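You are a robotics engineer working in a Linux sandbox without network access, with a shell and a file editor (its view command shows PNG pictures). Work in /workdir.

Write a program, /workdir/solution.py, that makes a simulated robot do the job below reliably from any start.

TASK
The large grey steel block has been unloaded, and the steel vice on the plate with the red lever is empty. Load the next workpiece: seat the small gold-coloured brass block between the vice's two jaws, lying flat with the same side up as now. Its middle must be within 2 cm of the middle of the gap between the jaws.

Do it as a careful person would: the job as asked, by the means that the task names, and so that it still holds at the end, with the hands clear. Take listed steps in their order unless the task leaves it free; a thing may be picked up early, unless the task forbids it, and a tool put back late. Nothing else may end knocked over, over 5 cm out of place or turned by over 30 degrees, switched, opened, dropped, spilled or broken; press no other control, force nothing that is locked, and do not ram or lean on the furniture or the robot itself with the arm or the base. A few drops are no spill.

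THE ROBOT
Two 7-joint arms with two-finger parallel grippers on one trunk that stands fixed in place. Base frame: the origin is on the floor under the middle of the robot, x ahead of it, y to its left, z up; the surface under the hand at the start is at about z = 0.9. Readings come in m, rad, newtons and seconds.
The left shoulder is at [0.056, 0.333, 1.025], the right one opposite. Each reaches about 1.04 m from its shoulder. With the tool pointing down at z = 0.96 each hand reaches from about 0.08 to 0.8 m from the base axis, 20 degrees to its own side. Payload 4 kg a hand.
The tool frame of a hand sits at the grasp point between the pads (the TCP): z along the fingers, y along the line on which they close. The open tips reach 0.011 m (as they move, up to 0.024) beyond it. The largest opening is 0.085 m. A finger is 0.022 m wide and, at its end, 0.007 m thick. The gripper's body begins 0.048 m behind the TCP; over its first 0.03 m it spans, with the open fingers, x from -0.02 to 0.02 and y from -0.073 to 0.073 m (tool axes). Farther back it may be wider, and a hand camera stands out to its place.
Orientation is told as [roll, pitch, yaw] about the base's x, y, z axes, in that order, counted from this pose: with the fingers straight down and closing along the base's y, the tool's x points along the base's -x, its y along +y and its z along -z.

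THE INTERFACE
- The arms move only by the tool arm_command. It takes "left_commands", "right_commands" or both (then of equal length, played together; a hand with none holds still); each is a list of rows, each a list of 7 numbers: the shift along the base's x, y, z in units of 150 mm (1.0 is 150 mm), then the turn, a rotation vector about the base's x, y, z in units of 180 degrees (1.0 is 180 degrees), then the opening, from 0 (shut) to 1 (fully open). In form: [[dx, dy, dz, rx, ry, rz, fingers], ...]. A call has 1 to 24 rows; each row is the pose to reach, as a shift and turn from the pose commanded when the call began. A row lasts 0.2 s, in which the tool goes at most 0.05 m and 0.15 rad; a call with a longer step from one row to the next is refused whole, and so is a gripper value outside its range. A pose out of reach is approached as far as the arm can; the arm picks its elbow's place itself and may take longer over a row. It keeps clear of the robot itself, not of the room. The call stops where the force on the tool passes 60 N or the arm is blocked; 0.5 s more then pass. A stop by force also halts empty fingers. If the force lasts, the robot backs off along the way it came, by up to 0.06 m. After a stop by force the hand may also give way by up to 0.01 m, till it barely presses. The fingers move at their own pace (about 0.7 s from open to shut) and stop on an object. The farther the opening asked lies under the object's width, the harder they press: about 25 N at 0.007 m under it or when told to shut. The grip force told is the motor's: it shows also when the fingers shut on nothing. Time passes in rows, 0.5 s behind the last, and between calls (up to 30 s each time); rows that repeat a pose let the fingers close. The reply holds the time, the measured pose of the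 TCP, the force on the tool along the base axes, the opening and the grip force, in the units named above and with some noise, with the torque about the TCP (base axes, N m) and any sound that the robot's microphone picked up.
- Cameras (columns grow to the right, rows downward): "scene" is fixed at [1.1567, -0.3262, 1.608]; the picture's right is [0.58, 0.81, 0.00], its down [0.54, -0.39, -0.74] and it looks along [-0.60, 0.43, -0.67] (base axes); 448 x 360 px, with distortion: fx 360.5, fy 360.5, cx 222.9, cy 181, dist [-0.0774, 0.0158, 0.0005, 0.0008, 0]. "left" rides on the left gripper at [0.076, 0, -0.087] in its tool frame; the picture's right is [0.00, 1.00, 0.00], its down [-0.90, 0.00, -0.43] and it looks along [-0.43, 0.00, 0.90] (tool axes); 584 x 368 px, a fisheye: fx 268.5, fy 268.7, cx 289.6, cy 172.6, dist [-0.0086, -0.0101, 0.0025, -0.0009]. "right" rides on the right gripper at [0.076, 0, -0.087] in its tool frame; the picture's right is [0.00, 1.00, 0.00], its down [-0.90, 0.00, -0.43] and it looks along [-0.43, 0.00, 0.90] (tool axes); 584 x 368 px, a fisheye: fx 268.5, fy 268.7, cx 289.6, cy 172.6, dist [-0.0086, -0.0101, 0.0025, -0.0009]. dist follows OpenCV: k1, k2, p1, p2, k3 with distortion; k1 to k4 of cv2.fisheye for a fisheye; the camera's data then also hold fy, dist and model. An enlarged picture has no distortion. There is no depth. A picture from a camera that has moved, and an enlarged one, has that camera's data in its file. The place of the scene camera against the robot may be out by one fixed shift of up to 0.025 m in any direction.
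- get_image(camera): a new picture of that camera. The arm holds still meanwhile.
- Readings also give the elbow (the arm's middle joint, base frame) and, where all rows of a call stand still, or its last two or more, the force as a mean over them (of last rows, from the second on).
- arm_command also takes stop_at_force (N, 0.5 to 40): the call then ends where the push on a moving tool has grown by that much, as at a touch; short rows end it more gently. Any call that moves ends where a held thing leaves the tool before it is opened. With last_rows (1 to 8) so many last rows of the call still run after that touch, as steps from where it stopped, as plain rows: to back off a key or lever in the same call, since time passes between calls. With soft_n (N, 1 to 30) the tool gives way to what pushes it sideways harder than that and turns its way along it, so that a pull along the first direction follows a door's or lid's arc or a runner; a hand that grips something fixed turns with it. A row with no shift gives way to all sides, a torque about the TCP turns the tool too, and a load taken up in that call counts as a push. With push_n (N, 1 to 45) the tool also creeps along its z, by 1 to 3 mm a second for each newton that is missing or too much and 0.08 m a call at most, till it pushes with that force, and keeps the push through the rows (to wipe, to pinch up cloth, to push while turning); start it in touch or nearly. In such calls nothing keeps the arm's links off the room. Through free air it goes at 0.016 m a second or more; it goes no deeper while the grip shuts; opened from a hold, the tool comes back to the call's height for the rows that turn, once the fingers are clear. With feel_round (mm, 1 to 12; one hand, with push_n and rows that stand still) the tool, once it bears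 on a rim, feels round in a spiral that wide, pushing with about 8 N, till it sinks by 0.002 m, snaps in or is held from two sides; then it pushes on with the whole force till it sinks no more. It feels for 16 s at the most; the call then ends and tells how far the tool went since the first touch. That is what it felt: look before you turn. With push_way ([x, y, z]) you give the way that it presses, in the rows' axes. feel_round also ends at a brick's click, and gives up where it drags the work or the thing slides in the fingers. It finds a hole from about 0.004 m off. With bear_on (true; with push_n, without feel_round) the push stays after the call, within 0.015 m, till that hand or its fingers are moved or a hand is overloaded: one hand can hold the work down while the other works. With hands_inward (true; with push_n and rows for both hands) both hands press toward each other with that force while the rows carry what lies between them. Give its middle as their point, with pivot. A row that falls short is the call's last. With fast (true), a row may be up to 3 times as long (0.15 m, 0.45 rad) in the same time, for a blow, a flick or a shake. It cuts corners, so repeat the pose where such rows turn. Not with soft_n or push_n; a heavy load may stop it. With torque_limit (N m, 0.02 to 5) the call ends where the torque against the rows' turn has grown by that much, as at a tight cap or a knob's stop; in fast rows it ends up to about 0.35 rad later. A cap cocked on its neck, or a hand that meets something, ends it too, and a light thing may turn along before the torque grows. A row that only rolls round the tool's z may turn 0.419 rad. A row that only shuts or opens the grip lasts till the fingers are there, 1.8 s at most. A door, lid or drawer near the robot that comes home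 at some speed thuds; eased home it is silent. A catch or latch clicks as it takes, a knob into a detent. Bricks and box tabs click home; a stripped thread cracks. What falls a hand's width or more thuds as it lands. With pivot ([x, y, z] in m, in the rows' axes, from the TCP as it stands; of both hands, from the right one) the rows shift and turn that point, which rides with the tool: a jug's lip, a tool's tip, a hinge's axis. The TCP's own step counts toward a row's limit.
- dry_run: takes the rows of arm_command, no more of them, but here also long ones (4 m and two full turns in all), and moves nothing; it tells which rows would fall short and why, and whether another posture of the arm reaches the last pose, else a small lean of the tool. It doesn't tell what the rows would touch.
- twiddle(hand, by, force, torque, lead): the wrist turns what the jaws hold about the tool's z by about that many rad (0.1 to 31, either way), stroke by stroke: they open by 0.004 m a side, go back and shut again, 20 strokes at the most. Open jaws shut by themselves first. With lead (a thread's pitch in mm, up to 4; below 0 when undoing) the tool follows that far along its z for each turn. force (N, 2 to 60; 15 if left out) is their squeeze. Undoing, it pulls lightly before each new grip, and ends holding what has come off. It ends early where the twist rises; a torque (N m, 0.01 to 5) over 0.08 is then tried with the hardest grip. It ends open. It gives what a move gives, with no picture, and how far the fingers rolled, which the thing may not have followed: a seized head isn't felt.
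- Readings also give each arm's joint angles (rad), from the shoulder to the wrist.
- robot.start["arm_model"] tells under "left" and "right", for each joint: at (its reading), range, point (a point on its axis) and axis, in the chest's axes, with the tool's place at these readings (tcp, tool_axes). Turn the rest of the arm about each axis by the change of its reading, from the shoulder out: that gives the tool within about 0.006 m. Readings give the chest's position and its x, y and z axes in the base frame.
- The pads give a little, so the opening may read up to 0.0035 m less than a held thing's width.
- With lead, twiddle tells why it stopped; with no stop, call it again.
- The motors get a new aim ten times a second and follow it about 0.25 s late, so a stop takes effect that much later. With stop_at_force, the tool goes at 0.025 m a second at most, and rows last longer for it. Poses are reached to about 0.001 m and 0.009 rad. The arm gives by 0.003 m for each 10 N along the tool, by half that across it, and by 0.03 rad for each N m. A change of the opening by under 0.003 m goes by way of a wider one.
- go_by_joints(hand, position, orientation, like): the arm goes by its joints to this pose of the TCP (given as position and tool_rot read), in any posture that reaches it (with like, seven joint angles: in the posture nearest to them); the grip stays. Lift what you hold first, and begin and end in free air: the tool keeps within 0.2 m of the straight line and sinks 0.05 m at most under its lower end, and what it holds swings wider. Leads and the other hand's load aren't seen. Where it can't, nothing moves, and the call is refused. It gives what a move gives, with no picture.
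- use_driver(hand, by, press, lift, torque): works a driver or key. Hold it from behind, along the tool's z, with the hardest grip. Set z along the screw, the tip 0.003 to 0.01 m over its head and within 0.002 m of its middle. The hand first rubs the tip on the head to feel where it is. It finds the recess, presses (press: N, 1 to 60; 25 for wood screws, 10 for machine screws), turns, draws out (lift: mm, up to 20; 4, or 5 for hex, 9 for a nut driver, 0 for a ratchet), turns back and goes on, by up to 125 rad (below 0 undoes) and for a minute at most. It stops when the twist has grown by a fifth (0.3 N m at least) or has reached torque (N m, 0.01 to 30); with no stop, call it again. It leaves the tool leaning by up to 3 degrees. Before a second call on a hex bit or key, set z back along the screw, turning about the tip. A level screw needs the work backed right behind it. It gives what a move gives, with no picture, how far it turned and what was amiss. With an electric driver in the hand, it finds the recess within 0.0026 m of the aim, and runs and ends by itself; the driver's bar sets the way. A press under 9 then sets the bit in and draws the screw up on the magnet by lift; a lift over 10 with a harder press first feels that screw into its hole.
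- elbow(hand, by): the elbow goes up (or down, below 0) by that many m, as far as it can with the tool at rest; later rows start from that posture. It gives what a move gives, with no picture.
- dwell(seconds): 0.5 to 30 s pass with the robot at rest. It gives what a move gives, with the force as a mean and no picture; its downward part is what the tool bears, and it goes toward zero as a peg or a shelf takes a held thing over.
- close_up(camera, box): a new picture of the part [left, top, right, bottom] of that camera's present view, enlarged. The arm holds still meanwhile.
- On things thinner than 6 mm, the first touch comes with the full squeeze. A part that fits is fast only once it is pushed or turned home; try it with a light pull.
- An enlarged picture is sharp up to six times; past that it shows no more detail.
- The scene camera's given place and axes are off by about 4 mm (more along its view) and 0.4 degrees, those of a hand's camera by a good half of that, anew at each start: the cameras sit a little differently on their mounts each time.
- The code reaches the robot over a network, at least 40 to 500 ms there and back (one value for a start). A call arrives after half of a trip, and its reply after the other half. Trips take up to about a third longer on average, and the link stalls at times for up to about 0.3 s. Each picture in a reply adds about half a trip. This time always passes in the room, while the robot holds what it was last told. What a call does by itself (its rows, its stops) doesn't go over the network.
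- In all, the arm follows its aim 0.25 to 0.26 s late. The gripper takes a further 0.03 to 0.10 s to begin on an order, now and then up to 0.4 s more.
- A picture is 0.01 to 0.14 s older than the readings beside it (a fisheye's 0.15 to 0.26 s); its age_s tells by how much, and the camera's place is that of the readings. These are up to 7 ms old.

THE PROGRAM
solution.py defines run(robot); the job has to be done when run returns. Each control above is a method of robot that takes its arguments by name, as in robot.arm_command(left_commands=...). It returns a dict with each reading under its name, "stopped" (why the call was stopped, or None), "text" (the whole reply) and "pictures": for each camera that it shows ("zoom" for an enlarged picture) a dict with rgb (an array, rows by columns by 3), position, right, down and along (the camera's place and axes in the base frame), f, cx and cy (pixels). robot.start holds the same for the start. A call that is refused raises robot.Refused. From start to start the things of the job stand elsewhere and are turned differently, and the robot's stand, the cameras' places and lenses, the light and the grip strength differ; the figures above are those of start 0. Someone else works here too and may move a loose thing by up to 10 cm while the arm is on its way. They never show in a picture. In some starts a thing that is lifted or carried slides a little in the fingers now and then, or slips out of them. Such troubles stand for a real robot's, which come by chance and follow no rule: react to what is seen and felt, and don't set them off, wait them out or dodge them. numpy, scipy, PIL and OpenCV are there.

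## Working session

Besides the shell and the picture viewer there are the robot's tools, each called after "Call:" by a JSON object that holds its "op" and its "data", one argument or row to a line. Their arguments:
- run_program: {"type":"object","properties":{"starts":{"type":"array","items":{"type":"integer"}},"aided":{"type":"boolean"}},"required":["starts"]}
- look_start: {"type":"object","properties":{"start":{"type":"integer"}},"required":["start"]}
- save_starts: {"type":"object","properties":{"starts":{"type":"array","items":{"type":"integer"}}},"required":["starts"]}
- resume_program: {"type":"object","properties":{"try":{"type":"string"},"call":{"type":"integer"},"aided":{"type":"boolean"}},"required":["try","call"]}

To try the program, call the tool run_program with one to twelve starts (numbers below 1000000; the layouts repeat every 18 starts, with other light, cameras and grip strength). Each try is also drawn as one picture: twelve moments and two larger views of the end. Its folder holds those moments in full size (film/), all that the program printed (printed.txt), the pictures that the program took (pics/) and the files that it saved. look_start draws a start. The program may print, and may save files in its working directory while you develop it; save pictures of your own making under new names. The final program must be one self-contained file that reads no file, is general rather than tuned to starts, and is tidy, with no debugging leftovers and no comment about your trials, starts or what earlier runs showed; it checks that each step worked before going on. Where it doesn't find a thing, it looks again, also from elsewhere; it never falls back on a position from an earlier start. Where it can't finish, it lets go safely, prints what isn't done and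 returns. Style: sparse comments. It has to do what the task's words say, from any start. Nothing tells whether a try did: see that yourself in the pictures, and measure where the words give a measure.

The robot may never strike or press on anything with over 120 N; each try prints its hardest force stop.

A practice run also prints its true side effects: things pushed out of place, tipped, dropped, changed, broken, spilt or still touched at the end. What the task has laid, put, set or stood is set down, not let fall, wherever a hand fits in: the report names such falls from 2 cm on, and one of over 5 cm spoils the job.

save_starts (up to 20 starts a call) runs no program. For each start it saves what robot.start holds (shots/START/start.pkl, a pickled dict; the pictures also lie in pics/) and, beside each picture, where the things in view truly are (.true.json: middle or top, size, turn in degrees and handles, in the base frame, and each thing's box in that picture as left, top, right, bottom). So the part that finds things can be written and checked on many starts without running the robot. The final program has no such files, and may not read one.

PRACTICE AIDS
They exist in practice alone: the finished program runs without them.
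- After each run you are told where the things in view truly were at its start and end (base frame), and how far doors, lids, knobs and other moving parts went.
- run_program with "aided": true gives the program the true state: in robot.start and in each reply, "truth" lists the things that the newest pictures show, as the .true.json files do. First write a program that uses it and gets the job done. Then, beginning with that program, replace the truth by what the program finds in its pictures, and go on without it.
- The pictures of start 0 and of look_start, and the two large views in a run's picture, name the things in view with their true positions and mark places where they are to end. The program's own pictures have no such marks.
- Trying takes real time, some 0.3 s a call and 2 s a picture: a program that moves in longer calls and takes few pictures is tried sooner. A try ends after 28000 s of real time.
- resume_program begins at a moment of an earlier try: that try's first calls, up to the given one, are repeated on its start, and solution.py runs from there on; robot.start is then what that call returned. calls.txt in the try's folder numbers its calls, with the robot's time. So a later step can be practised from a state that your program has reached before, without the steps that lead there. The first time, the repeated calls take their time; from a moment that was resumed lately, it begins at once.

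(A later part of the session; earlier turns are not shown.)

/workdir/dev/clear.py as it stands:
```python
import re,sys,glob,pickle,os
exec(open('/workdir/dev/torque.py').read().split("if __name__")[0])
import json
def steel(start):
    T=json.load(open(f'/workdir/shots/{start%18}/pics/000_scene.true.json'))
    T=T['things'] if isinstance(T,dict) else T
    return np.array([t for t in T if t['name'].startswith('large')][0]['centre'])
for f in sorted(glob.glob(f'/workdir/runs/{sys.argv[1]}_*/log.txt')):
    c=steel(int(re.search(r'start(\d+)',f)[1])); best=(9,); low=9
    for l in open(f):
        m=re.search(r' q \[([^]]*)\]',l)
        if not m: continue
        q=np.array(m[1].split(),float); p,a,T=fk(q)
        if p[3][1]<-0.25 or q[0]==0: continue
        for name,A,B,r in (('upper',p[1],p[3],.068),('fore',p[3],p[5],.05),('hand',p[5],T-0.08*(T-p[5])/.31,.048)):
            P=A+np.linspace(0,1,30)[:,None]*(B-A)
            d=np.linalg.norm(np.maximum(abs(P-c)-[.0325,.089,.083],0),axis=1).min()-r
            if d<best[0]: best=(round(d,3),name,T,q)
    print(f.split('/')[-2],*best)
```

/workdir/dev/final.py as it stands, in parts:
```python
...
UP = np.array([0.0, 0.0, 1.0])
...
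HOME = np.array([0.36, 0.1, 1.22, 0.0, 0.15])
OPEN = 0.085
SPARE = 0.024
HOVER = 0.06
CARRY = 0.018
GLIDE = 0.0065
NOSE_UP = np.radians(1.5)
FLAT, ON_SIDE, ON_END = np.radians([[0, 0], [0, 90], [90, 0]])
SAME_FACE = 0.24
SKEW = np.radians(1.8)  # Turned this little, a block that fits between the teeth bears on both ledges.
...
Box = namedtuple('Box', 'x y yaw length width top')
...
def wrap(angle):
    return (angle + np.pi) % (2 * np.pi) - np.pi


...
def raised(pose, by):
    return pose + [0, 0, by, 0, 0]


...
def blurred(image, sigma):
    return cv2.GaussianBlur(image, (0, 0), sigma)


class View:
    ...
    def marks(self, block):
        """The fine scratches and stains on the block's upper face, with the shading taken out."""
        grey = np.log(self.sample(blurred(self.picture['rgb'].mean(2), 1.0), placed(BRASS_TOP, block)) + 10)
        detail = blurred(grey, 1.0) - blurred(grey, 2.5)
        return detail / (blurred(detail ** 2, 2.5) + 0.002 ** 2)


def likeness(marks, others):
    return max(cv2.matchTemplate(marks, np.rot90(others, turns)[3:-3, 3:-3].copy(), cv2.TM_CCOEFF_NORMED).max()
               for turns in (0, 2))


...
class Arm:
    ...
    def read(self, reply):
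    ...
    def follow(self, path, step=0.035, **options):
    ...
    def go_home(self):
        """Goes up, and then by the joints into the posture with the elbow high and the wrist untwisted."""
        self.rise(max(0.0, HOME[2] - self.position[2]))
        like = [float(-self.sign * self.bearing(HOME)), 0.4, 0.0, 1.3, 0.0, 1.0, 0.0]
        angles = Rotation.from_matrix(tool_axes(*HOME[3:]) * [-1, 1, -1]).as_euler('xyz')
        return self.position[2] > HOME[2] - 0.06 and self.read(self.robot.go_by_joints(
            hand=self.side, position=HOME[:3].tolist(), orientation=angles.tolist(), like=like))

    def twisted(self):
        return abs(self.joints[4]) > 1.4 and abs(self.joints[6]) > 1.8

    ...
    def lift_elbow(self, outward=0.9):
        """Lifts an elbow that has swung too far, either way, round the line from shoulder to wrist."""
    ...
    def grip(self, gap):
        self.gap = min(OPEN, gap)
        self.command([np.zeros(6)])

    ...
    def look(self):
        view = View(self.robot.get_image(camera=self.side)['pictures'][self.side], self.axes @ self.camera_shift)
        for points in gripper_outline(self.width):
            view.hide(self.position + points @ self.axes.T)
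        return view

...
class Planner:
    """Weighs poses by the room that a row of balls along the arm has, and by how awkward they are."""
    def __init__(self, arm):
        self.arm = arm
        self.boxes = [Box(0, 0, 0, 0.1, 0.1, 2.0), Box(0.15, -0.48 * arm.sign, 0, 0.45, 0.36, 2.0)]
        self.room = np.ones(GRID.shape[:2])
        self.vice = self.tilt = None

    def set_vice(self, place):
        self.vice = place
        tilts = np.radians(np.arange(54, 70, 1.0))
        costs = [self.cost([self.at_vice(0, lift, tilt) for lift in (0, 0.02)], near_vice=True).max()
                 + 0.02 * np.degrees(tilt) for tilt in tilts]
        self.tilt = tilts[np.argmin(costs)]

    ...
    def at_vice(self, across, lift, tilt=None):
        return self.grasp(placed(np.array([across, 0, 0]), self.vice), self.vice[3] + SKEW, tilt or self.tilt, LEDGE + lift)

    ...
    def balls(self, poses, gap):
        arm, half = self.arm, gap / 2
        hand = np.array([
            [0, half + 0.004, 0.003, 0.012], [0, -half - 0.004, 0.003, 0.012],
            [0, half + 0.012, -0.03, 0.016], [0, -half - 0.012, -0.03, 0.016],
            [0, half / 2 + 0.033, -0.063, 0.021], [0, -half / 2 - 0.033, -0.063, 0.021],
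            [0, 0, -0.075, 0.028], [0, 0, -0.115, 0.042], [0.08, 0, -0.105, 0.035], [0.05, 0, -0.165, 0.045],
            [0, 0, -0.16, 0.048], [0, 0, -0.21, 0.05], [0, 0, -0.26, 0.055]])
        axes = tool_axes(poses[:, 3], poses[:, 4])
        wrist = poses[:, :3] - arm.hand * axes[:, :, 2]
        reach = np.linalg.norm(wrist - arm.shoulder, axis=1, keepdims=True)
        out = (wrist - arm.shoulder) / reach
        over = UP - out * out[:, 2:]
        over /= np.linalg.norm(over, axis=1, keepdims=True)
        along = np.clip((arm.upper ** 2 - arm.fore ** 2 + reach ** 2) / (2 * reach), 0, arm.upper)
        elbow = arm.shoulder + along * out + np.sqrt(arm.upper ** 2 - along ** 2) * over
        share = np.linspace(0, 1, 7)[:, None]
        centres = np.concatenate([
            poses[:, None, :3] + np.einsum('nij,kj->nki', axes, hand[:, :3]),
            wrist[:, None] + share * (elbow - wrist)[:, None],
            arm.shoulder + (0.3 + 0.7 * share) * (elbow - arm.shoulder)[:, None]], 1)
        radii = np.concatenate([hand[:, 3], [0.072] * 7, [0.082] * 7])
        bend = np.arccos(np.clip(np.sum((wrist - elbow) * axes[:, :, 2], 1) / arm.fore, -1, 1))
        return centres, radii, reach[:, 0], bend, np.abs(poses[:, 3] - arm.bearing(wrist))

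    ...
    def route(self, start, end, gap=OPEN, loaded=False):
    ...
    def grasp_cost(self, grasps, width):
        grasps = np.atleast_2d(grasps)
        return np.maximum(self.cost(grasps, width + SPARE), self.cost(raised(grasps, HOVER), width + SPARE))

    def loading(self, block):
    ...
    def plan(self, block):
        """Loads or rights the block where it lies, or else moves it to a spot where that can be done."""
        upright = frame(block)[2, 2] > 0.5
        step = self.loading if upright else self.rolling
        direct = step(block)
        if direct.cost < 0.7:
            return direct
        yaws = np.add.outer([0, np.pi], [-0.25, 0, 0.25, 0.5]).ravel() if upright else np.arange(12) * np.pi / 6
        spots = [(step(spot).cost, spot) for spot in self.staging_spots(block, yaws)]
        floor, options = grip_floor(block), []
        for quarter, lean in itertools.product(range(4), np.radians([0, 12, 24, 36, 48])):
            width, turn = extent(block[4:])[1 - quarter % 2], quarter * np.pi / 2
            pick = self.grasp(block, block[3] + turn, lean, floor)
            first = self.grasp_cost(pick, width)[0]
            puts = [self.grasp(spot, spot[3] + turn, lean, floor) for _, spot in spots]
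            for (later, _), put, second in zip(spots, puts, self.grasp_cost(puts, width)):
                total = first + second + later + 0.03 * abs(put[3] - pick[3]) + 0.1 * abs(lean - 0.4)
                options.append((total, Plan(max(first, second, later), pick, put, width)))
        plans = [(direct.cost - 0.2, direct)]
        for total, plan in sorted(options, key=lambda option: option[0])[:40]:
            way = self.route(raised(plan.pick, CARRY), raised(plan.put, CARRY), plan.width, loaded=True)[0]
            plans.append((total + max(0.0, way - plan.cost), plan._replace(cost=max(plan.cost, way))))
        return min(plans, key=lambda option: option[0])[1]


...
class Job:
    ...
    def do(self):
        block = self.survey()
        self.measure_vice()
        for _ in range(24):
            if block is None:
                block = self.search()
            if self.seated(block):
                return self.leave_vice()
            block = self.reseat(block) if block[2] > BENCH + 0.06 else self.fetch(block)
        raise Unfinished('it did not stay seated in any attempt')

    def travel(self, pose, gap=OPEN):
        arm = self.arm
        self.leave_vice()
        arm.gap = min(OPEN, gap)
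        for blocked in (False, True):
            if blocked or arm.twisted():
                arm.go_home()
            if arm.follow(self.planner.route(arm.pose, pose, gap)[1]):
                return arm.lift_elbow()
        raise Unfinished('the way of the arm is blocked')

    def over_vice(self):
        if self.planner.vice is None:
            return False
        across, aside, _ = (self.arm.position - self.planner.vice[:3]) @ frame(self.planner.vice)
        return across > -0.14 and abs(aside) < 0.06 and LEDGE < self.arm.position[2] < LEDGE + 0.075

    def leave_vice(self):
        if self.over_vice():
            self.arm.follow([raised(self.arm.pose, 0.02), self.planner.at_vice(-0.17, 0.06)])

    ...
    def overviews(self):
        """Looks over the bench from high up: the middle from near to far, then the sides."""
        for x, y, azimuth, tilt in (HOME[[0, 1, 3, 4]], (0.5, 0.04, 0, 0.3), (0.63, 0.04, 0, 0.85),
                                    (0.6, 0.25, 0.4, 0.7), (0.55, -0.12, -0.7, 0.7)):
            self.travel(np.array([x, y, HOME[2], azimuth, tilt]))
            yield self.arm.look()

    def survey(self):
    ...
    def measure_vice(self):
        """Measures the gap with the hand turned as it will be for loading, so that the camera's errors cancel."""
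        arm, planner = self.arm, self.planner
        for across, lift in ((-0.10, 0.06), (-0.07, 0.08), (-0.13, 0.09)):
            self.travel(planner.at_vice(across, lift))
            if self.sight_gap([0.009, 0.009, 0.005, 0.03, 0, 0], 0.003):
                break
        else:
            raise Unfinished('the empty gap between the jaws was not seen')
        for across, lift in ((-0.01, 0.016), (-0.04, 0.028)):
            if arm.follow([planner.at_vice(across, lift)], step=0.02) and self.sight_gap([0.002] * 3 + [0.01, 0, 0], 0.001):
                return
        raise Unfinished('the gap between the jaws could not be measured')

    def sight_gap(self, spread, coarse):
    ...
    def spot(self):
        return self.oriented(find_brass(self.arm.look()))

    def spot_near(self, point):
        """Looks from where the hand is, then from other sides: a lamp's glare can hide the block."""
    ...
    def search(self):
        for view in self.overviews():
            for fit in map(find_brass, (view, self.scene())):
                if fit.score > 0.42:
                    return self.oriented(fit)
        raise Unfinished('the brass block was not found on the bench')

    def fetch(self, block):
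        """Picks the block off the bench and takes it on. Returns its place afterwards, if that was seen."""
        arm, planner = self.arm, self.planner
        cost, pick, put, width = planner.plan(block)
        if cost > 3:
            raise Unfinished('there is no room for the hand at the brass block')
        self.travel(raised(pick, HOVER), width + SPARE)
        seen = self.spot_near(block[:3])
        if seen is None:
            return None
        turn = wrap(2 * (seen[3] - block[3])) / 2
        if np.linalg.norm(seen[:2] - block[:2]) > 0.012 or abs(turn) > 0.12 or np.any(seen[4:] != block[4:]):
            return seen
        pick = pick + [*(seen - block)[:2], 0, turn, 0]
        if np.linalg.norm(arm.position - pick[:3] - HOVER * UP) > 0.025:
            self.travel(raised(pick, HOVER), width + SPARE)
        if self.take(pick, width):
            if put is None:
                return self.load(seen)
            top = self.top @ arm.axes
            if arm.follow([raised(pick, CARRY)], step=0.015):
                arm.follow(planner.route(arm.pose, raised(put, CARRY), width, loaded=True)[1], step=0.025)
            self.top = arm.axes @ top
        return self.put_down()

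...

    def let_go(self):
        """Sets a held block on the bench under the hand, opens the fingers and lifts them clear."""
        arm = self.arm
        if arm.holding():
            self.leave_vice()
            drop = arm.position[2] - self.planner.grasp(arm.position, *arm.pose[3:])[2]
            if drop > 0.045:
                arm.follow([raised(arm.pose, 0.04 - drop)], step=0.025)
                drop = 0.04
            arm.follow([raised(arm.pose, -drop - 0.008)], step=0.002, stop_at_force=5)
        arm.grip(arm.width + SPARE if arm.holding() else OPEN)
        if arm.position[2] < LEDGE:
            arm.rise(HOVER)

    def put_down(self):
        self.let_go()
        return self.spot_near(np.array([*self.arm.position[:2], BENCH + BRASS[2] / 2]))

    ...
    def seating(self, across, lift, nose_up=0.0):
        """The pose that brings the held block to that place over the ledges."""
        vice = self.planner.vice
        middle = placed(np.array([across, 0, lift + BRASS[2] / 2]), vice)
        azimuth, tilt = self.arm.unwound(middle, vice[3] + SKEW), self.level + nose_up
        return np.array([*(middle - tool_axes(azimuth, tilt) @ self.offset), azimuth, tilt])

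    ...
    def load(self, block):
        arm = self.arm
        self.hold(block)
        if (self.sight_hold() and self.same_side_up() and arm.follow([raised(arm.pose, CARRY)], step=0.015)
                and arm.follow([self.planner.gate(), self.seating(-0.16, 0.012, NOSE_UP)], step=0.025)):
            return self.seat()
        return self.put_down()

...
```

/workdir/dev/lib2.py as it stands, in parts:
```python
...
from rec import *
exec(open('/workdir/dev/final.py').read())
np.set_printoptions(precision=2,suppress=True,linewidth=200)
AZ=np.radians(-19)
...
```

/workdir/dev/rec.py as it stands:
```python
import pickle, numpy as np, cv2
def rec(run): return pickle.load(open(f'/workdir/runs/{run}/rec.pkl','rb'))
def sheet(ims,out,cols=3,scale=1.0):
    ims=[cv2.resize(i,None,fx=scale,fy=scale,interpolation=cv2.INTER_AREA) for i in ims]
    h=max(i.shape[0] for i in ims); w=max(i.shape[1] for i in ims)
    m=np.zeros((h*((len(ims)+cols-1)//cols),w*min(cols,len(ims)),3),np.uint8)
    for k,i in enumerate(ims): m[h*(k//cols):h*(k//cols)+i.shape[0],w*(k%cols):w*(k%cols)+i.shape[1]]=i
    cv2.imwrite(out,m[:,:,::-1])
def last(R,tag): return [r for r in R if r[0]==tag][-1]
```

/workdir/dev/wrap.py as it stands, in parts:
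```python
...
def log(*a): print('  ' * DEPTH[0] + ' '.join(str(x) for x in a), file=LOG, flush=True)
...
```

View /tmp/g.png

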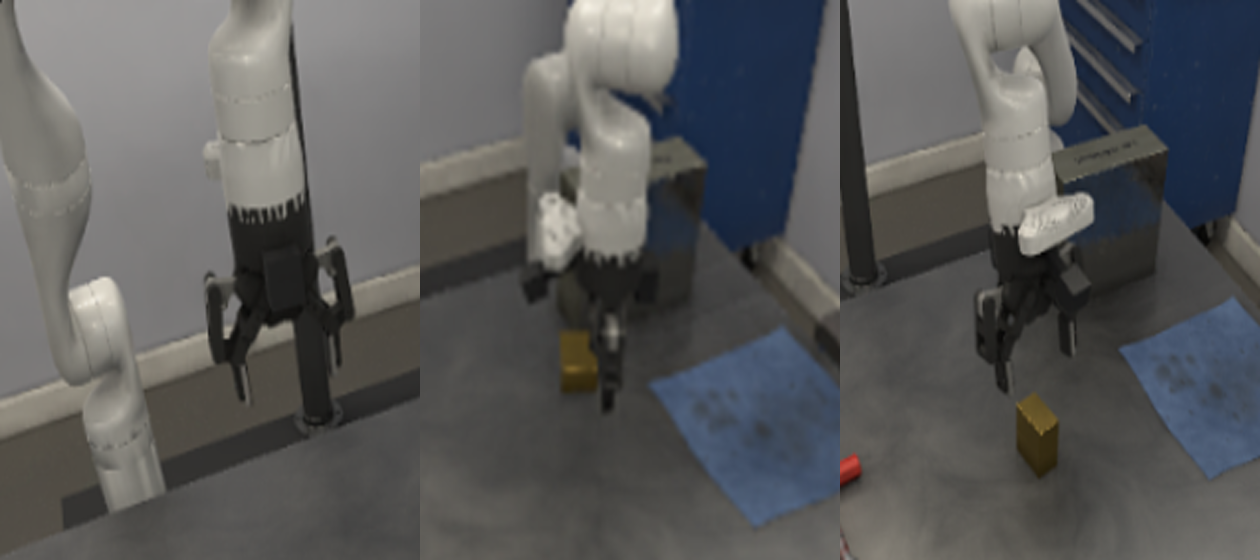

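```bash
cd /workdir/dev; python - <<'EOF'
s=open('final.py').read()
def rep(a,b):
    global s
    assert s.count(a)==1,(s.count(a),a)
    s=s.replace(a,b)
rep('''        detail = blurred(grey, 1.0) - blurred(grey, 2.5)
        return detail / (blurred(detail ** 2, 2.5) + 0.002 ** 2)
''','''        return blurred(grey, 0.7) - blurred(grey, 2.0)
''')
rep('''    return max(cv2.matchTemplate(marks, np.rot90(others, turns)[3:-3, 3:-3].copy(), cv2.TM_CCOEFF_NORMED).max()
               for turns in (0, 2))
''','''    """Correlates the marks of two faces, either way round, trusting least where one shows a shadow's edge."""
    scores = []
    for turned in (others, others[::-1, ::-1]):
        weight = (blurred(marks ** 2 + turned ** 2, 5.0) + 2e-5) ** -1.5
        scores.append(cv2.matchTemplate(marks * weight, (turned * weight)[2:-2, 2:-2], cv2.TM_CCOEFF_NORMED).max())
    return max(scores)
''')
rep("SAME_FACE = 0.24","SAME_FACE = 0.2")
rep('''            [0, 0, -0.075, 0.028], [0, 0, -0.115, 0.042], [0.08, 0, -0.105, 0.035], [0.05, 0, -0.165, 0.045],
            [0, 0, -0.16, 0.048], [0, 0, -0.21, 0.05], [0, 0, -0.26, 0.055]])''','''            [0, 0, -0.075, 0.028], [0, 0, -0.115, 0.042], [-0.034, 0, -0.103, 0.027], [0.08, 0, -0.105, 0.035],
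            [0.055, 0.025, -0.165, 0.032], [0.055, -0.025, -0.165, 0.032],
            [0, 0, -0.16, 0.048], [0, 0, -0.21, 0.05], [0, 0, -0.26, 0.055]])''')
rep('''        self.vice = self.tilt = None
''','''        self.vice = self.tilt = None
        self.failed_grasps = []
''')
rep('''        return np.maximum(self.cost(grasps, width + SPARE), self.cost(raised(grasps, HOVER), width + SPARE))
''','''        failures = sum((np.abs(grasps - failed) < [0.012, 0.012, 1, 0.15, 0.1]).all(1) for failed in self.failed_grasps)
        return 0.5 * failures + np.maximum(*(self.cost(raised(grasps, lift), width + SPARE) for lift in (0, HOVER)))
''')
rep("np.radians([0, 12, 24, 36, 48])","np.radians(np.arange(-24, 49, 12))")
rep("plans = [(direct.cost - 0.2, direct)]","plans = [(direct.cost - 0.25, direct)]")
rep("for _ in range(24):","for _ in range(30):")
a=s.index("    def travel(self"); b=s.index("    def over_vice")
s=s[:a]+'''    def travel(self, pose, gap=OPEN):
        """Takes the empty hand to a pose; through a tight place it creeps, and stops at a touch."""
        arm = self.arm
        self.leave_vice()
        arm.gap = min(OPEN, gap)
        for blocked in (False, True):
            if blocked or arm.twisted():
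                arm.go_home()
            cost, path = self.planner.route(arm.pose, pose, gap)
            if arm.follow(path, **({'stop_at_force': 10} if cost > 0.9 else {})):
                arm.lift_elbow()
                return True
        return False

'''+s[b:]
rep('''            self.travel(np.array([x, y, HOME[2], azimuth, tilt]))
            yield self.arm.look()
''','''            self.travel(np.array([x, y, HOME[2], azimuth, tilt]))
            yield self.arm.look()
''')
rep('''            self.travel(planner.at_vice(across, lift))
            if self.sight_gap([0.009, 0.009, 0.005, 0.03, 0, 0], 0.003):
''','''            if self.travel(planner.at_vice(across, lift)) and self.sight_gap([0.009, 0.009, 0.005, 0.03, 0, 0], 0.003):
''')
rep('''            if block is None:
                self.travel(pose)
                block = self.spot()
''','''            if block is None and self.travel(pose):
                block = self.spot()
''')
a=s.index("        self.travel(raised(pick, HOVER), width + SPARE)\n        seen"); b=s.index("    def let_go")
s=s[:a]+'''        if not self.travel(raised(pick, HOVER), width + SPARE):
            planner.failed_grasps.append(pick)
            return block
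        seen = self.spot_near(block[:3])
        if seen is None:
            return None
        turn = wrap(2 * (seen[3] - block[3])) / 2
        if np.linalg.norm(seen[:2] - block[:2]) > 0.012 or abs(turn) > 0.12 or np.any(seen[4:] != block[4:]):
            return seen
        pick = pick + [*(seen - block)[:2], 0, turn, 0]
        hovering = np.linalg.norm(arm.position - pick[:3] - HOVER * UP) < 0.025
        if not ((hovering or self.travel(raised(pick, HOVER), width + SPARE)) and self.take(pick, width)):
            planner.failed_grasps.append(pick)
        elif put is None:
            return self.load(seen)
        else:
            top = self.top @ arm.axes
            if arm.follow([raised(pick, CARRY)], step=0.015):
                arm.follow(planner.route(arm.pose, raised(put, CARRY), width, loaded=True)[1], step=0.025)
            self.top = arm.axes @ top
        return self.put_down()

    def take(self, pick, width):
        arm = self.arm
        if not arm.follow([raised(pick, 0.04), pick], step=0.005, stop_at_force=6):
            return False
        arm.grip(0)
        return -0.005 < arm.width - width < 0.008

'''+s[b:]
open('final.py','w').write(s)
EOF
cat > t24.py <<'EOF'
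from lib2 import *
import pickle
from multiprocessing import Pool
class Rb: pass
def planner(run):
    start=int(run.split('start')[1]); rb=Rb(); rb.start=pickle.load(open(f'/workdir/shots/{start%18}/start.pkl','rb'))
    T=rec(run)[-1][2]; P=Planner(Arm(rb,'left')); st=T['large grey steel block']['centre']
    P.boxes.append(Box(*st[:2],np.pi/2,.178,.065,1.066)); P.set_vice(np.array([*T['vice jaws']['top'],AZ,0,0]))
    P.room=np.load(f'/workdir/runs/{run}/room.npy').astype(float)
    return P,st
def job(a):
    run,dx,dy,yaw=a; P,st=planner(run)
    b=np.array([st[0]+dx,st[1]+dy,.915,np.radians(yaw),0,0]); t=time.time(); p=P.plan(b)
    return a,'cost %.2f'%p.cost,'az %.0f tilt %.0f w %.0f'%(*np.degrees(p.pick[3:]),p.width*1000),'direct' if p.put is None else '','%.1fs'%(time.time()-t)
if __name__=='__main__':
    A=[('016_start43',dx,dy,yaw) for dx,dy in ((.079,-.113),(.08,-.05),(.1,0),(.12,-.05),(0,-.14),(0,-.17),(.05,-.135),(-.05,-.15)) for yaw in (-24,0,30,45,70,90)]
    with Pool(2) as p:
        for o in p.map(job,A): print(*o)
EOF
export OMP_NUM_THREADS=1 OPENBLAS_NUM_THREADS=1; python t24.py
```

```text
('016_start43', 0.079, -0.113, -24) cost 0.98 az -24 tilt -12 w 50  1.2s
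('016_start43', 0.079, -0.113, 0) cost 0.99 az -0 tilt -12 w 50  1.2s
('016_start43', 0.079, -0.113, 30) cost 0.95 az -60 tilt -24 w 60  1.2s
('016_start43', 0.079, -0.113, 45) cost 0.94 az -45 tilt -24 w 60  1.2s
('016_start43', 0.079, -0.113, 70) cost 0.93 az -20 tilt -24 w 60  1.2s
('016_start43', 0.079, -0.113, 90) cost 0.94 az -0 tilt -24 w 60  1.2s
('016_start43', 0.08, -0.05, -24) cost 1.45 az -24 tilt -12 w 50  1.2s
('016_start43', 0.08, -0.05, 0) cost 1.45 az 0 tilt -12 w 50  1.2s
('016_start43', 0.08, -0.05, 30) cost 1.45 az 30 tilt -12 w 50  1.2s
('016_start43', 0.08, -0.05, 45) cost 2.10 az 45 tilt -12 w 50  1.2s
('016_start43', 0.08, -0.05, 70) cost 1.39 az -20 tilt -24 w 60  1.2s
('016_start43', 0.08, -0.05, 90) cost 1.39 az 0 tilt -24 w 60  1.2s
('016_start43', 0.1, 0, -24) cost 1.08 az -24 tilt -12 w 50  1.2s
('016_start43', 0.1, 0, 0) cost 1.08 az -0 tilt -12 w 50  1.3s
('016_start43', 0.1, 0, 30) cost 1.08 az 30 tilt -12 w 50  1.2s
('016_start43', 0.1, 0, 45) cost 1.25 az -45 tilt -24 w 60  1.2s
('016_start43', 0.1, 0, 70) cost 1.04 az -20 tilt -24 w 60  1.2s
('016_start43', 0.1, 0, 90) cost 1.04 az 0 tilt -24 w 60  1.2s
('016_start43', 0.12, -0.05, -24) cost 1.16 az 66 tilt -12 w 60  1.2s
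('016_start43', 0.12, -0.05, 0) cost 0.95 az 0 tilt -12 w 50  1.3s
('016_start43', 0.12, -0.05, 30) cost 0.95 az 30 tilt -12 w 50  1.2s
('016_start43', 0.12, -0.05, 45) cost 0.95 az 45 tilt -12 w 50  1.2s
('016_start43', 0.12, -0.05, 70) cost 1.21 az -110 tilt 12 w 50  1.2s
('016_start43', 0.12, -0.05, 90) cost 0.95 az 0 tilt -12 w 60  1.2s
('016_start43', 0, -0.14, -24) cost 0.93 az -114 tilt -24 w 60  1.2s
('016_start43', 0, -0.14, 0) cost 0.93 az -90 tilt -24 w 60  1.2s
('016_start43', 0, -0.14, 30) cost 0.98 az -60 tilt -24 w 60  1.2s
('016_start43', 0, -0.14, 45) cost 1.33 az -135 tilt -12 w 50  1.2s
('016_start43', 0, -0.14, 70) cost 0.97 az -110 tilt -12 w 50  1.2s
('016_start43', 0, -0.14, 90) cost 0.96 az -90 tilt -24 w 50  1.2s
('016_start43', 0, -0.17, -24) cost 0.22 az -114 tilt -12 w 60  1.2s
('016_start43', 0, -0.17, 0) cost 0.22 az -90 tilt -12 w 60  1.2s
('016_start43', 0, -0.17, 30) cost 0.22 az -60 tilt -12 w 60  1.2s
('016_start43', 0, -0.17, 45) cost 0.22 az -45 tilt -24 w 60  1.2s
('016_start43', 0, -0.17, 70) cost 0.22 az -110 tilt -12 w 50  1.2s
('016_start43', 0, -0.17, 90) cost 0.22 az -90 tilt -12 w 50  1.2s
('016_start43', 0.05, -0.135, -24) cost 1.25 az -114 tilt -24 w 60  1.3s
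('016_start43', 0.05, -0.135, 0) cost 1.23 az -90 tilt -24 w 60  1.3s
('016_start43', 0.05, -0.135, 30) cost 1.23 az -60 tilt -24 w 60  1.3s
('016_start43', 0.05, -0.135, 45) cost 1.23 az -45 tilt -24 w 60  1.3s
('016_start43', 0.05, -0.135, 70) cost 1.35 az -20 tilt -24 w 60  1.2s
('016_start43', 0.05, -0.135, 90) cost 1.27 az -90 tilt -24 w 50  1.2s
('016_start43', -0.05, -0.15, -24) cost 0.66 az -114 tilt -24 w 60  1.2s
('016_start43', -0.05, -0.15, 0) cost 0.52 az -90 tilt -24 w 60  1.3s
('016_start43', -0.05, -0.15, 30) cost 0.37 az -60 tilt -24 w 60  1.2s
('016_start43', -0.05, -0.15, 45) cost 0.42 az -135 tilt -12 w 50  1.2s
('016_start43', -0.05, -0.15, 70) cost 0.64 az -110 tilt -12 w 50  1.2s
('016_start43', -0.05, -0.15, 90) cost 0.62 az -90 tilt -12 w 50  1.2s
```

```bash
cd /workdir/dev; cat final.py wrap.py > ../solution.py
```

```text
(no output)
```

Call:
{"op": "run_program", "data": {
  "starts": [43,48,49,50,51,52],
  "aided": true
}}

```text
start 43: the program ran to its end; ended at 172 s after 71 calls; force stops 0; side effects: none; picture: runs/017_start43/film.png
truly, at the start (base frame, m): brass blank middle [0.483, 0.178, 0.915], turned -23.0 degrees; vice jaws top [0.9, 0.0, 1.012], turned -109.0 degrees; large grey steel block middle [0.33, 0.3, 0.983], turned -90.0 degrees; red T-handle vice wrench middle [0.549, -0.191, 0.912], turned -85.0 degrees; swarf tin middle [0.54, -0.31, 0.925], turned -90.0 degrees; swarf curl middle [0.52, -0.31, 0.909], turned -99.0 degrees; swarf curl middle [0.533, -0.313, 0.909], turned -93.0 degrees; swarf curl middle [0.547, -0.31, 0.909], turned -87.0 degrees; swarf curl middle [0.56, -0.313, 0.909], turned -81.0 degrees; blue shop rag middle [0.572, 0.368, 0.901]; red plate lock lever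 middle [0.831, -0.126, 0.923], turned to 0.0 degrees (shut 0.0, open 60.0)
truly, at the end (base frame, m): brass blank middle [0.899, -0.001, 1.027], turned -17.0 degrees; vice jaws top [0.9, 0.0, 1.012], turned -109.0 degrees; front vice jaw middle [0.86, 0.014, 0.996], slid to 0.0004 (shut -0.012, open 0.022); brass vice spindle middle [0.897, 0.001, 0.969], turned to -65.0 degrees (shut -3960.0, open 2160.0); steel centring vice middle [0.9, 0.0, 0.945], turned -109.0 degrees; back vice jaw middle [0.94, -0.014, 0.996], slid to 0.0004 (shut -0.012, open 0.022); red plate lock lever middle [0.831, -0.126, 0.923], turned to 0.0 degrees (shut 0.0, open 60.0); red T-handle vice wrench middle [0.549, -0.191, 0.912], turned -85.0 degrees; blue shop rag middle [0.572, 0.368, 0.901]; paint brush middle [0.53, -0.5, 0.908], turned -82.0 degrees
truly, parts that move: red plate lock lever turns from 0 (shut) to 60 (open) degrees: 0 at the start, 0 to 0 on the way, 0 at the end; front vice jaw slides from -12 (shut) to 22 (open) mm: 0.4 at the start, 0.4 to 0.4 on the way, 0.4 at the end; brass vice spindle turns from -3960 (shut) to 2160 (open) degrees: -65 at the start, -65 to -65 on the way, -65 at the end; back vice jaw slides from -12 (shut) to 22 (open) mm: 0.4 at the start, 0.4 to 0.4 on the way, 0.4 at the end
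STOP 34 ['load'] stopped in row 10 (left hand): the held thing left the tool; the commanded pose is now the
LIKENESS 0.54
INSPECT [-0.98 -1.18  0.32] [-16.6  -0.2   0.8]
The brass block is seated between the jaws.

start 48: the program ran to its end; ended at 110 s after 46 calls; force stops 0; side effects: none; picture: runs/017_start48/film.png
truly, at the start (base frame, m): brass blank middle [0.364, -0.083, 0.915], turned 137.0 degrees; vice jaws top [0.9, 0.0, 1.012], turned -109.0 degrees; large grey steel block middle [0.33, 0.3, 0.983], turned -90.0 degrees; red T-handle vice wrench middle [0.549, -0.17, 0.912], turned -85.0 degrees; swarf tin middle [0.54, -0.289, 0.925], turned -90.0 degrees; swarf curl middle [0.533, -0.292, 0.909], turned -93.0 degrees; blue shop rag middle [0.572, 0.368, 0.901]; paint brush middle [0.53, -0.479, 0.908], turned -82.0 degrees; aluminium blank middle [0.71, -0.409, 0.92], turned -86.0 degrees
truly, at the end (base frame, m): brass blank middle [0.901, 0.0, 1.027], turned 163.0 degrees; vice jaws top [0.9, 0.0, 1.012], turned -109.0 degrees; front vice jaw middle [0.86, 0.014, 0.996], slid to 0.0004 (shut -0.012, open 0.022); brass vice spindle middle [0.897, 0.001, 0.969], turned to -65.0 degrees (shut -3960.0, open 2160.0); steel centring vice middle [0.9, 0.0, 0.945], turned -109.0 degrees; back vice jaw middle [0.94, -0.014, 0.996], slid to 0.0004 (shut -0.012, open 0.022); red plate lock lever middle [0.831, -0.126, 0.923], turned to 0.0 degrees (shut 0.0, open 60.0); red T-handle vice wrench middle [0.549, -0.17, 0.912], turned -85.0 degrees; blue shop rag middle [0.572, 0.368, 0.901]; paint brush middle [0.53, -0.479, 0.908], turned -82.0 degrees; swarf curl middle [0.56, -0.292, 0.909], turned -81.0 degrees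; swarf tin middle [0.54, -0.289, 0.925], turned -90.0 degrees; swarf curl middle [0.547, -0.289, 0.909], turned -87.0 degrees; swarf curl middle [0.533, -0.292, 0.909], turned -93.0 degrees
truly, parts that move: front vice jaw slides from -12 (shut) to 22 (open) mm: 0.4 at the start, 0.4 to 0.4 on the way, 0.4 at the end; brass vice spindle turns from -3960 (shut) to 2160 (open) degrees: -65 at the start, -65 to -65 on the way, -65 at the end; back vice jaw slides from -12 (shut) to 22 (open) mm: 0.4 at the start, 0.4 to 0.4 on the way, 0.4 at the end; red plate lock lever turns from 0 (shut) to 60 (open) degrees: 0 at the start, 0 to 0 on the way, 0 at the end
INSPECT [ 0.7   0.38 -0.11] [-17.   -0.4   1.2]
The brass block is seated between the jaws.

start 49: the program ran to its end; ended at 126 s after 53 calls; force stops 0; side effects: none; picture: runs/017_start49/film.png
truly, at the start (base frame, m): brass blank middle [0.562, 0.078, 0.915], turned -112.0 degrees; vice jaws top [0.95, 0.0, 1.012], turned -109.0 degrees; large grey steel block middle [0.38, 0.3, 0.983], turned -90.0 degrees; red T-handle vice wrench middle [0.599, -0.108, 0.912], turned -85.0 degrees; swarf curl middle [0.57, -0.227, 0.909], turned -99.0 degrees; swarf tin middle [0.59, -0.227, 0.925], turned -90.0 degrees
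truly, at the end (base frame, m): brass blank middle [0.951, 0.0, 1.027], turned 163.0 degrees; vice jaws top [0.95, 0.0, 1.012], turned -109.0 degrees; front vice jaw middle [0.91, 0.014, 0.996], slid to 0.0004 (shut -0.012, open 0.022); brass vice spindle middle [0.947, 0.001, 0.969], turned to -65.0 degrees (shut -3960.0, open 2160.0); steel centring vice middle [0.95, 0.0, 0.945], turned -109.0 degrees; back vice jaw middle [0.99, -0.014, 0.996], slid to 0.0004 (shut -0.012, open 0.022); red plate lock lever middle [0.881, -0.126, 0.923], turned to 0.0 degrees (shut 0.0, open 60.0); red T-handle vice wrench middle [0.599, -0.108, 0.912], turned -85.0 degrees; swarf curl middle [0.61, -0.23, 0.909], turned -81.0 degrees; swarf tin middle [0.59, -0.227, 0.925], turned -90.0 degrees; swarf curl middle [0.597, -0.227, 0.909], turned -87.0 degrees; swarf curl middle [0.57, -0.227, 0.909], turned -99.0 degrees; blue shop rag middle [0.622, 0.368, 0.901]; aluminium blank middle [0.76, -0.347, 0.92], turned -86.0 degrees
truly, parts that move: front vice jaw slides from -12 (shut) to 22 (open) mm: 0.4 at the start, 0.4 to 0.4 on the way, 0.4 at the end; brass vice spindle turns from -3960 (shut) to 2160 (open) degrees: -65 at the start, -65 to -65 on the way, -65 at the end; red plate lock lever turns from 0 (shut) to 60 (open) degrees: 0 at the start, 0 to 0 on the way, 0 at the end; back vice jaw slides from -12 (shut) to 22 (open) mm: 0.4 at the start, 0.4 to 0.4 on the way, 0.4 at the end
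INSPECT [0.77 0.94 0.38] [-16.4   0.2   0.3]
The brass block is seated between the jaws.

start 50: the program ran to its end; ended at 112 s after 46 calls; force stops 0; side effects: none; picture: runs/017_start50/film.png
truly, at the start (base frame, m): brass blank middle [0.312, 0.186, 0.915], turned 8.0 degrees; vice jaws top [0.9, 0.05, 1.012], turned -109.0 degrees; large grey steel block middle [0.33, 0.35, 0.983], turned -90.0 degrees; swarf tin middle [0.54, -0.164, 0.925], turned -90.0 degrees; swarf curl middle [0.52, -0.164, 0.909], turned -99.0 degrees; swarf curl middle [0.533, -0.167, 0.909], turned -93.0 degrees; red T-handle vice wrench middle [0.549, -0.045, 0.912], turned -85.0 degrees; swarf curl middle [0.547, -0.164, 0.909], turned -87.0 degrees; swarf curl middle [0.56, -0.167, 0.909], turned -81.0 degrees; paint brush middle [0.53, -0.354, 0.908], turned -82.0 degrees; blue shop rag middle [0.572, 0.418, 0.901]; aluminium blank middle [0.71, -0.284, 0.92], turned -86.0 degrees; aluminium blank middle [0.7, -0.404, 0.92], turned -96.0 degrees; red plate lock lever middle [0.831, -0.076, 0.923], turned to 0.0 degrees (shut 0.0, open 60.0)
truly, at the end (base frame, m): brass blank middle [0.9, 0.051, 1.027], turned -17.0 degrees; vice jaws top [0.9, 0.05, 1.012], turned -109.0 degrees; front vice jaw middle [0.86, 0.064, 0.996], slid to 0.0004 (shut -0.012, open 0.022); brass vice spindle middle [0.897, 0.051, 0.969], turned to -65.0 degrees (shut -3960.0, open 2160.0); steel centring vice middle [0.9, 0.05, 0.945], turned -109.0 degrees; back vice jaw middle [0.94, 0.036, 0.996], slid to 0.0004 (shut -0.012, open 0.022); red plate lock lever middle [0.831, -0.076, 0.923], turned to 0.0 degrees (shut 0.0, open 60.0); red T-handle vice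 wrench middle [0.549, -0.045, 0.912], turned -85.0 degrees; swarf curl middle [0.56, -0.167, 0.909], turned -81.0 degrees; swarf tin middle [0.54, -0.164, 0.925], turned -90.0 degrees; swarf curl middle [0.547, -0.164, 0.909], turned -87.0 degrees; swarf curl middle [0.533, -0.167, 0.909], turned -93.0 degrees; blue shop rag middle [0.572, 0.418, 0.901]; aluminium blank middle [0.71, -0.284, 0.92], turned -86.0 degrees
truly, parts that move: red plate lock lever turns from 0 (shut) to 60 (open) degrees: 0 at the start, 0 to 0 on the way, 0 at the end; front vice jaw slides from -12 (shut) to 22 (open) mm: 0.4 at the start, 0.4 to 0.4 on the way, 0.4 at the end; brass vice spindle turns from -3960 (shut) to 2160 (open) degrees: -65 at the start, -65 to -65 on the way, -65 at the end; back vice jaw slides from -12 (shut) to 22 (open) mm: 0.4 at the start, 0.4 to 0.4 on the way, 0.4 at the end
INSPECT [-0.13  0.22 -0.03] [-16.8   0.2   1.3]
The brass block is seated between the jaws.

start 51: the program ran to its end; ended at 109 s after 46 calls; force stops 0; side effects: none; picture: runs/017_start51/film.png
truly, at the start (base frame, m): brass blank middle [0.338, 0.127, 0.915], turned -81.0 degrees; vice jaws top [0.9, 0.0, 1.012], turned -109.0 degrees; red T-handle vice wrench middle [0.482, -0.251, 0.912], turned -85.0 degrees; large grey steel block middle [0.33, 0.3, 0.983], turned -90.0 degrees; swarf tin middle [0.473, -0.37, 0.925], turned -90.0 degrees; swarf curl middle [0.48, -0.37, 0.909], turned -87.0 degrees; swarf curl middle [0.466, -0.373, 0.909], turned -93.0 degrees; swarf curl middle [0.493, -0.373, 0.909], turned -81.0 degrees; red plate lock lever middle [0.831, -0.126, 0.923], turned to 0.0 degrees (shut 0.0, open 60.0); blue shop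 rag middle [0.572, 0.368, 0.901]
truly, at the end (base frame, m): brass blank middle [0.901, 0.001, 1.027], turned -17.0 degrees; vice jaws top [0.9, 0.0, 1.012], turned -109.0 degrees; front vice jaw middle [0.86, 0.014, 0.996], slid to 0.0004 (shut -0.012, open 0.022); brass vice spindle middle [0.897, 0.001, 0.969], turned to -65.0 degrees (shut -3960.0, open 2160.0); steel centring vice middle [0.9, 0.0, 0.945], turned -109.0 degrees; back vice jaw middle [0.94, -0.014, 0.996], slid to 0.0004 (shut -0.012, open 0.022); red plate lock lever middle [0.831, -0.126, 0.923], turned to 0.0 degrees (shut 0.0, open 60.0); paint brush middle [0.463, -0.56, 0.908], turned -82.0 degrees; blue shop rag middle [0.572, 0.368, 0.901]; swarf tin middle [0.473, -0.37, 0.925], turned -90.0 degrees; swarf curl middle [0.466, -0.373, 0.909], turned -93.0 degrees; swarf curl middle [0.48, -0.37, 0.909], turned -87.0 degrees; swarf curl middle [0.493, -0.373, 0.909], turned -81.0 degrees
truly, parts that move: red plate lock lever turns from 0 (shut) to 60 (open) degrees: 0 at the start, 0 to 0 on the way, 0 at the end; front vice jaw slides from -12 (shut) to 22 (open) mm: 0.4 at the start, 0.4 to 0.4 on the way, 0.4 at the end; brass vice spindle turns from -3960 (shut) to 2160 (open) degrees: -65 at the start, -65 to -65 on the way, -65 at the end; back vice jaw slides from -12 (shut) to 22 (open) mm: 0.4 at the start, 0.4 to 0.4 on the way, 0.4 at the end
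INSPECT [0.28 1.31 0.48] [-17.1   0.6   0. ]
The brass block is seated between the jaws.

start 52: the program ran to its end; ended at 133 s after 57 calls; force stops 0; side effects: none; picture: runs/017_start52/film.png
truly, at the start (base frame, m): brass blank middle [0.718, -0.044, 0.915], turned -77.0 degrees; vice jaws top [0.9, 0.0, 1.012], turned -109.0 degrees; large grey steel block middle [0.33, 0.3, 0.983], turned -90.0 degrees; red T-handle vice wrench middle [0.549, -0.176, 0.912], turned -85.0 degrees; blue shop rag middle [0.572, 0.368, 0.901]; swarf tin middle [0.54, -0.295, 0.925], turned -90.0 degrees
truly, at the end (base frame, m): brass blank middle [0.9, 0.0, 1.027], turned 163.0 degrees; vice jaws top [0.9, 0.0, 1.012], turned -109.0 degrees; front vice jaw middle [0.86, 0.014, 0.996], slid to 0.0004 (shut -0.012, open 0.022); brass vice spindle middle [0.897, 0.001, 0.969], turned to -65.0 degrees (shut -3960.0, open 2160.0); steel centring vice middle [0.9, 0.0, 0.945], turned -109.0 degrees; back vice jaw middle [0.94, -0.014, 0.996], slid to 0.0004 (shut -0.012, open 0.022); red plate lock lever middle [0.831, -0.126, 0.923], turned to 0.0 degrees (shut 0.0, open 60.0); red T-handle vice wrench middle [0.549, -0.176, 0.912], turned -85.0 degrees; blue shop rag middle [0.572, 0.368, 0.901]; paint brush middle [0.53, -0.485, 0.908], turned -82.0 degrees; swarf curl middle [0.56, -0.298, 0.909], turned -81.0 degrees; swarf tin middle [0.54, -0.295, 0.925], turned -90.0 degrees; swarf curl middle [0.547, -0.295, 0.909], turned -87.0 degrees
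truly, parts that move: front vice jaw slides from -12 (shut) to 22 (open) mm: 0.4 at the start, 0.4 to 0.4 on the way, 0.4 at the end; brass vice spindle turns from -3960 (shut) to 2160 (open) degrees: -65 at the start, -65 to -65 on the way, -65 at the end; back vice jaw slides from -12 (shut) to 22 (open) mm: 0.4 at the start, 0.4 to 0.4 on the way, 0.4 at the end; red plate lock lever turns from 0 (shut) to 60 (open) degrees: 0 at the start, 0 to 0 on the way, 0 at the end
STOP 21 ['fetch'] stopped in row 14 (left hand): the held thing left the tool; the commanded pose is now the
INSPECT [ 0.15  1.1  -0.04] [-16.6   0.1   1.4]
The brass block is seated between the jaws.
```

```bash
cd /workdir/dev; cat > chk.py <<'EOF'
import re,sys,glob,numpy as np
for f in sorted(glob.glob(f'/workdir/runs/{sys.argv[1]}_*/log.txt')):
    worst=(0,''); n={}
    for l in open(f):
        m=re.search(r'#(\d+) t=.* F (\[[^]]*\]) w (\S+)',l)
        if m:
            F=np.array(eval(m[2])); w=float(m[3])
            F2=F+[0,0,7.5] if (0.02<w<0.065 and F[2]<-3.7) else F
            if np.linalg.norm(F2)>worst[0]: worst=(round(float(np.linalg.norm(F2)),1),m[1])
        for k in ('> fetch','> reseat','> lower','> search',' go_ ',' elb ','take False','travel False','left the tool','sight_hold False'):
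            if k in l: n[k.strip('> ')]=n.get(k.strip('> '),0)+1
    print(f.split('/')[-2],'maxF',*worst,n)
EOF
python chk.py '01[67]'; python clear.py 017 | cut -c1-90
cat > exp2.py <<'EOF'

SCEN = {0.364: -0.10, 0.562: -0.075, 0.312: -0.055, 0.338: -0.036, 0.718: -0.02, 0.436: -0.007}
_g = Job.glide; DONE = []
def glide(self):
    if DONE: return _g(self)
    DONE.append(1); arm = self.arm
    u = SCEN[min(SCEN, key=lambda x: abs(x - X0[0]))]; print('RELEASE at', u)
    arm.follow([self.seating(-0.11, 0.009, NOSE_UP)], step=0.02)
    arm.follow([self.seating(u, GLIDE, NOSE_UP)], step=0.01)
    arm.grip(0.07); self.robot.dwell(seconds=1)
    if u < -0.05: arm.grip(0)
Job.glide = glide
X0 = []
_sv = Job.survey
def sv(self):
    b = _sv(self); X0.append(b[0]); return b
Job.survey = sv
EOF
cat final.py wrap.py exp2.py > ../solution.py
```

```text
016_start37 maxF 3.0 40 {'go_': 1, 'fetch': 2, 'lower': 1}
016_start39 maxF 4.3 26 {'go_': 1, 'fetch': 4, 'lower': 1}
016_start41 maxF 4.5 33 {'go_': 1, 'fetch': 3, 'lower': 2}
016_start42 maxF 7.5 62 {'go_': 1, 'fetch': 3, 'sight_hold False': 1, 'lower': 2}
016_start43 maxF 55.3 75 {'go_': 1, 'fetch': 24, 'take False': 12, 'left the tool': 1}
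016_start44 maxF 3.4 23 {'go_': 1, 'fetch': 2, 'lower': 1}
017_start43 maxF 5.7 47 {'go_': 2, 'fetch': 5, 'left the tool': 1, 'lower': 1}
017_start48 maxF 3.4 40 {'go_': 1, 'fetch': 2, 'lower': 1}
017_start49 maxF 3.3 42 {'go_': 1, 'fetch': 3, 'elb': 2, 'lower': 1}
017_start50 maxF 3.7 22 {'go_': 1, 'fetch': 2, 'lower': 1}
017_start51 maxF 3.7 40 {'go_': 1, 'fetch': 2, 'lower': 1}
017_start52 maxF 6.2 30 {'go_': 1, 'fetch': 3, 'left the tool': 1, 'lower': 1}
017_start43 0.033 hand [0.406 0.162 0.986] [ 0.141  0.433 -0.438  1.573  0.145  1.386 -0.2
017_start48 0.047 upper [0.899 0.    1.034] [ 0.55   0.963  0.436  0.813 -0.48   0.478  0.
017_start49 0.052 upper [ 0.949 -0.001  1.033] [ 0.552  1.061  0.508  0.812  2.197 -0.218 
017_start50 0.054 upper [0.897 0.051 1.034] [ 0.326  0.892 -0.003  0.908  0.059  0.407 -0.
017_start51 0.052 upper [0.897 0.002 1.034] [ 0.634  0.963  0.623  0.918  2.29  -0.414 -2.
017_start52 0.044 upper [0.899 0.001 1.039] [ 0.496  0.965  0.298  0.733 -0.244  0.557  0.
```

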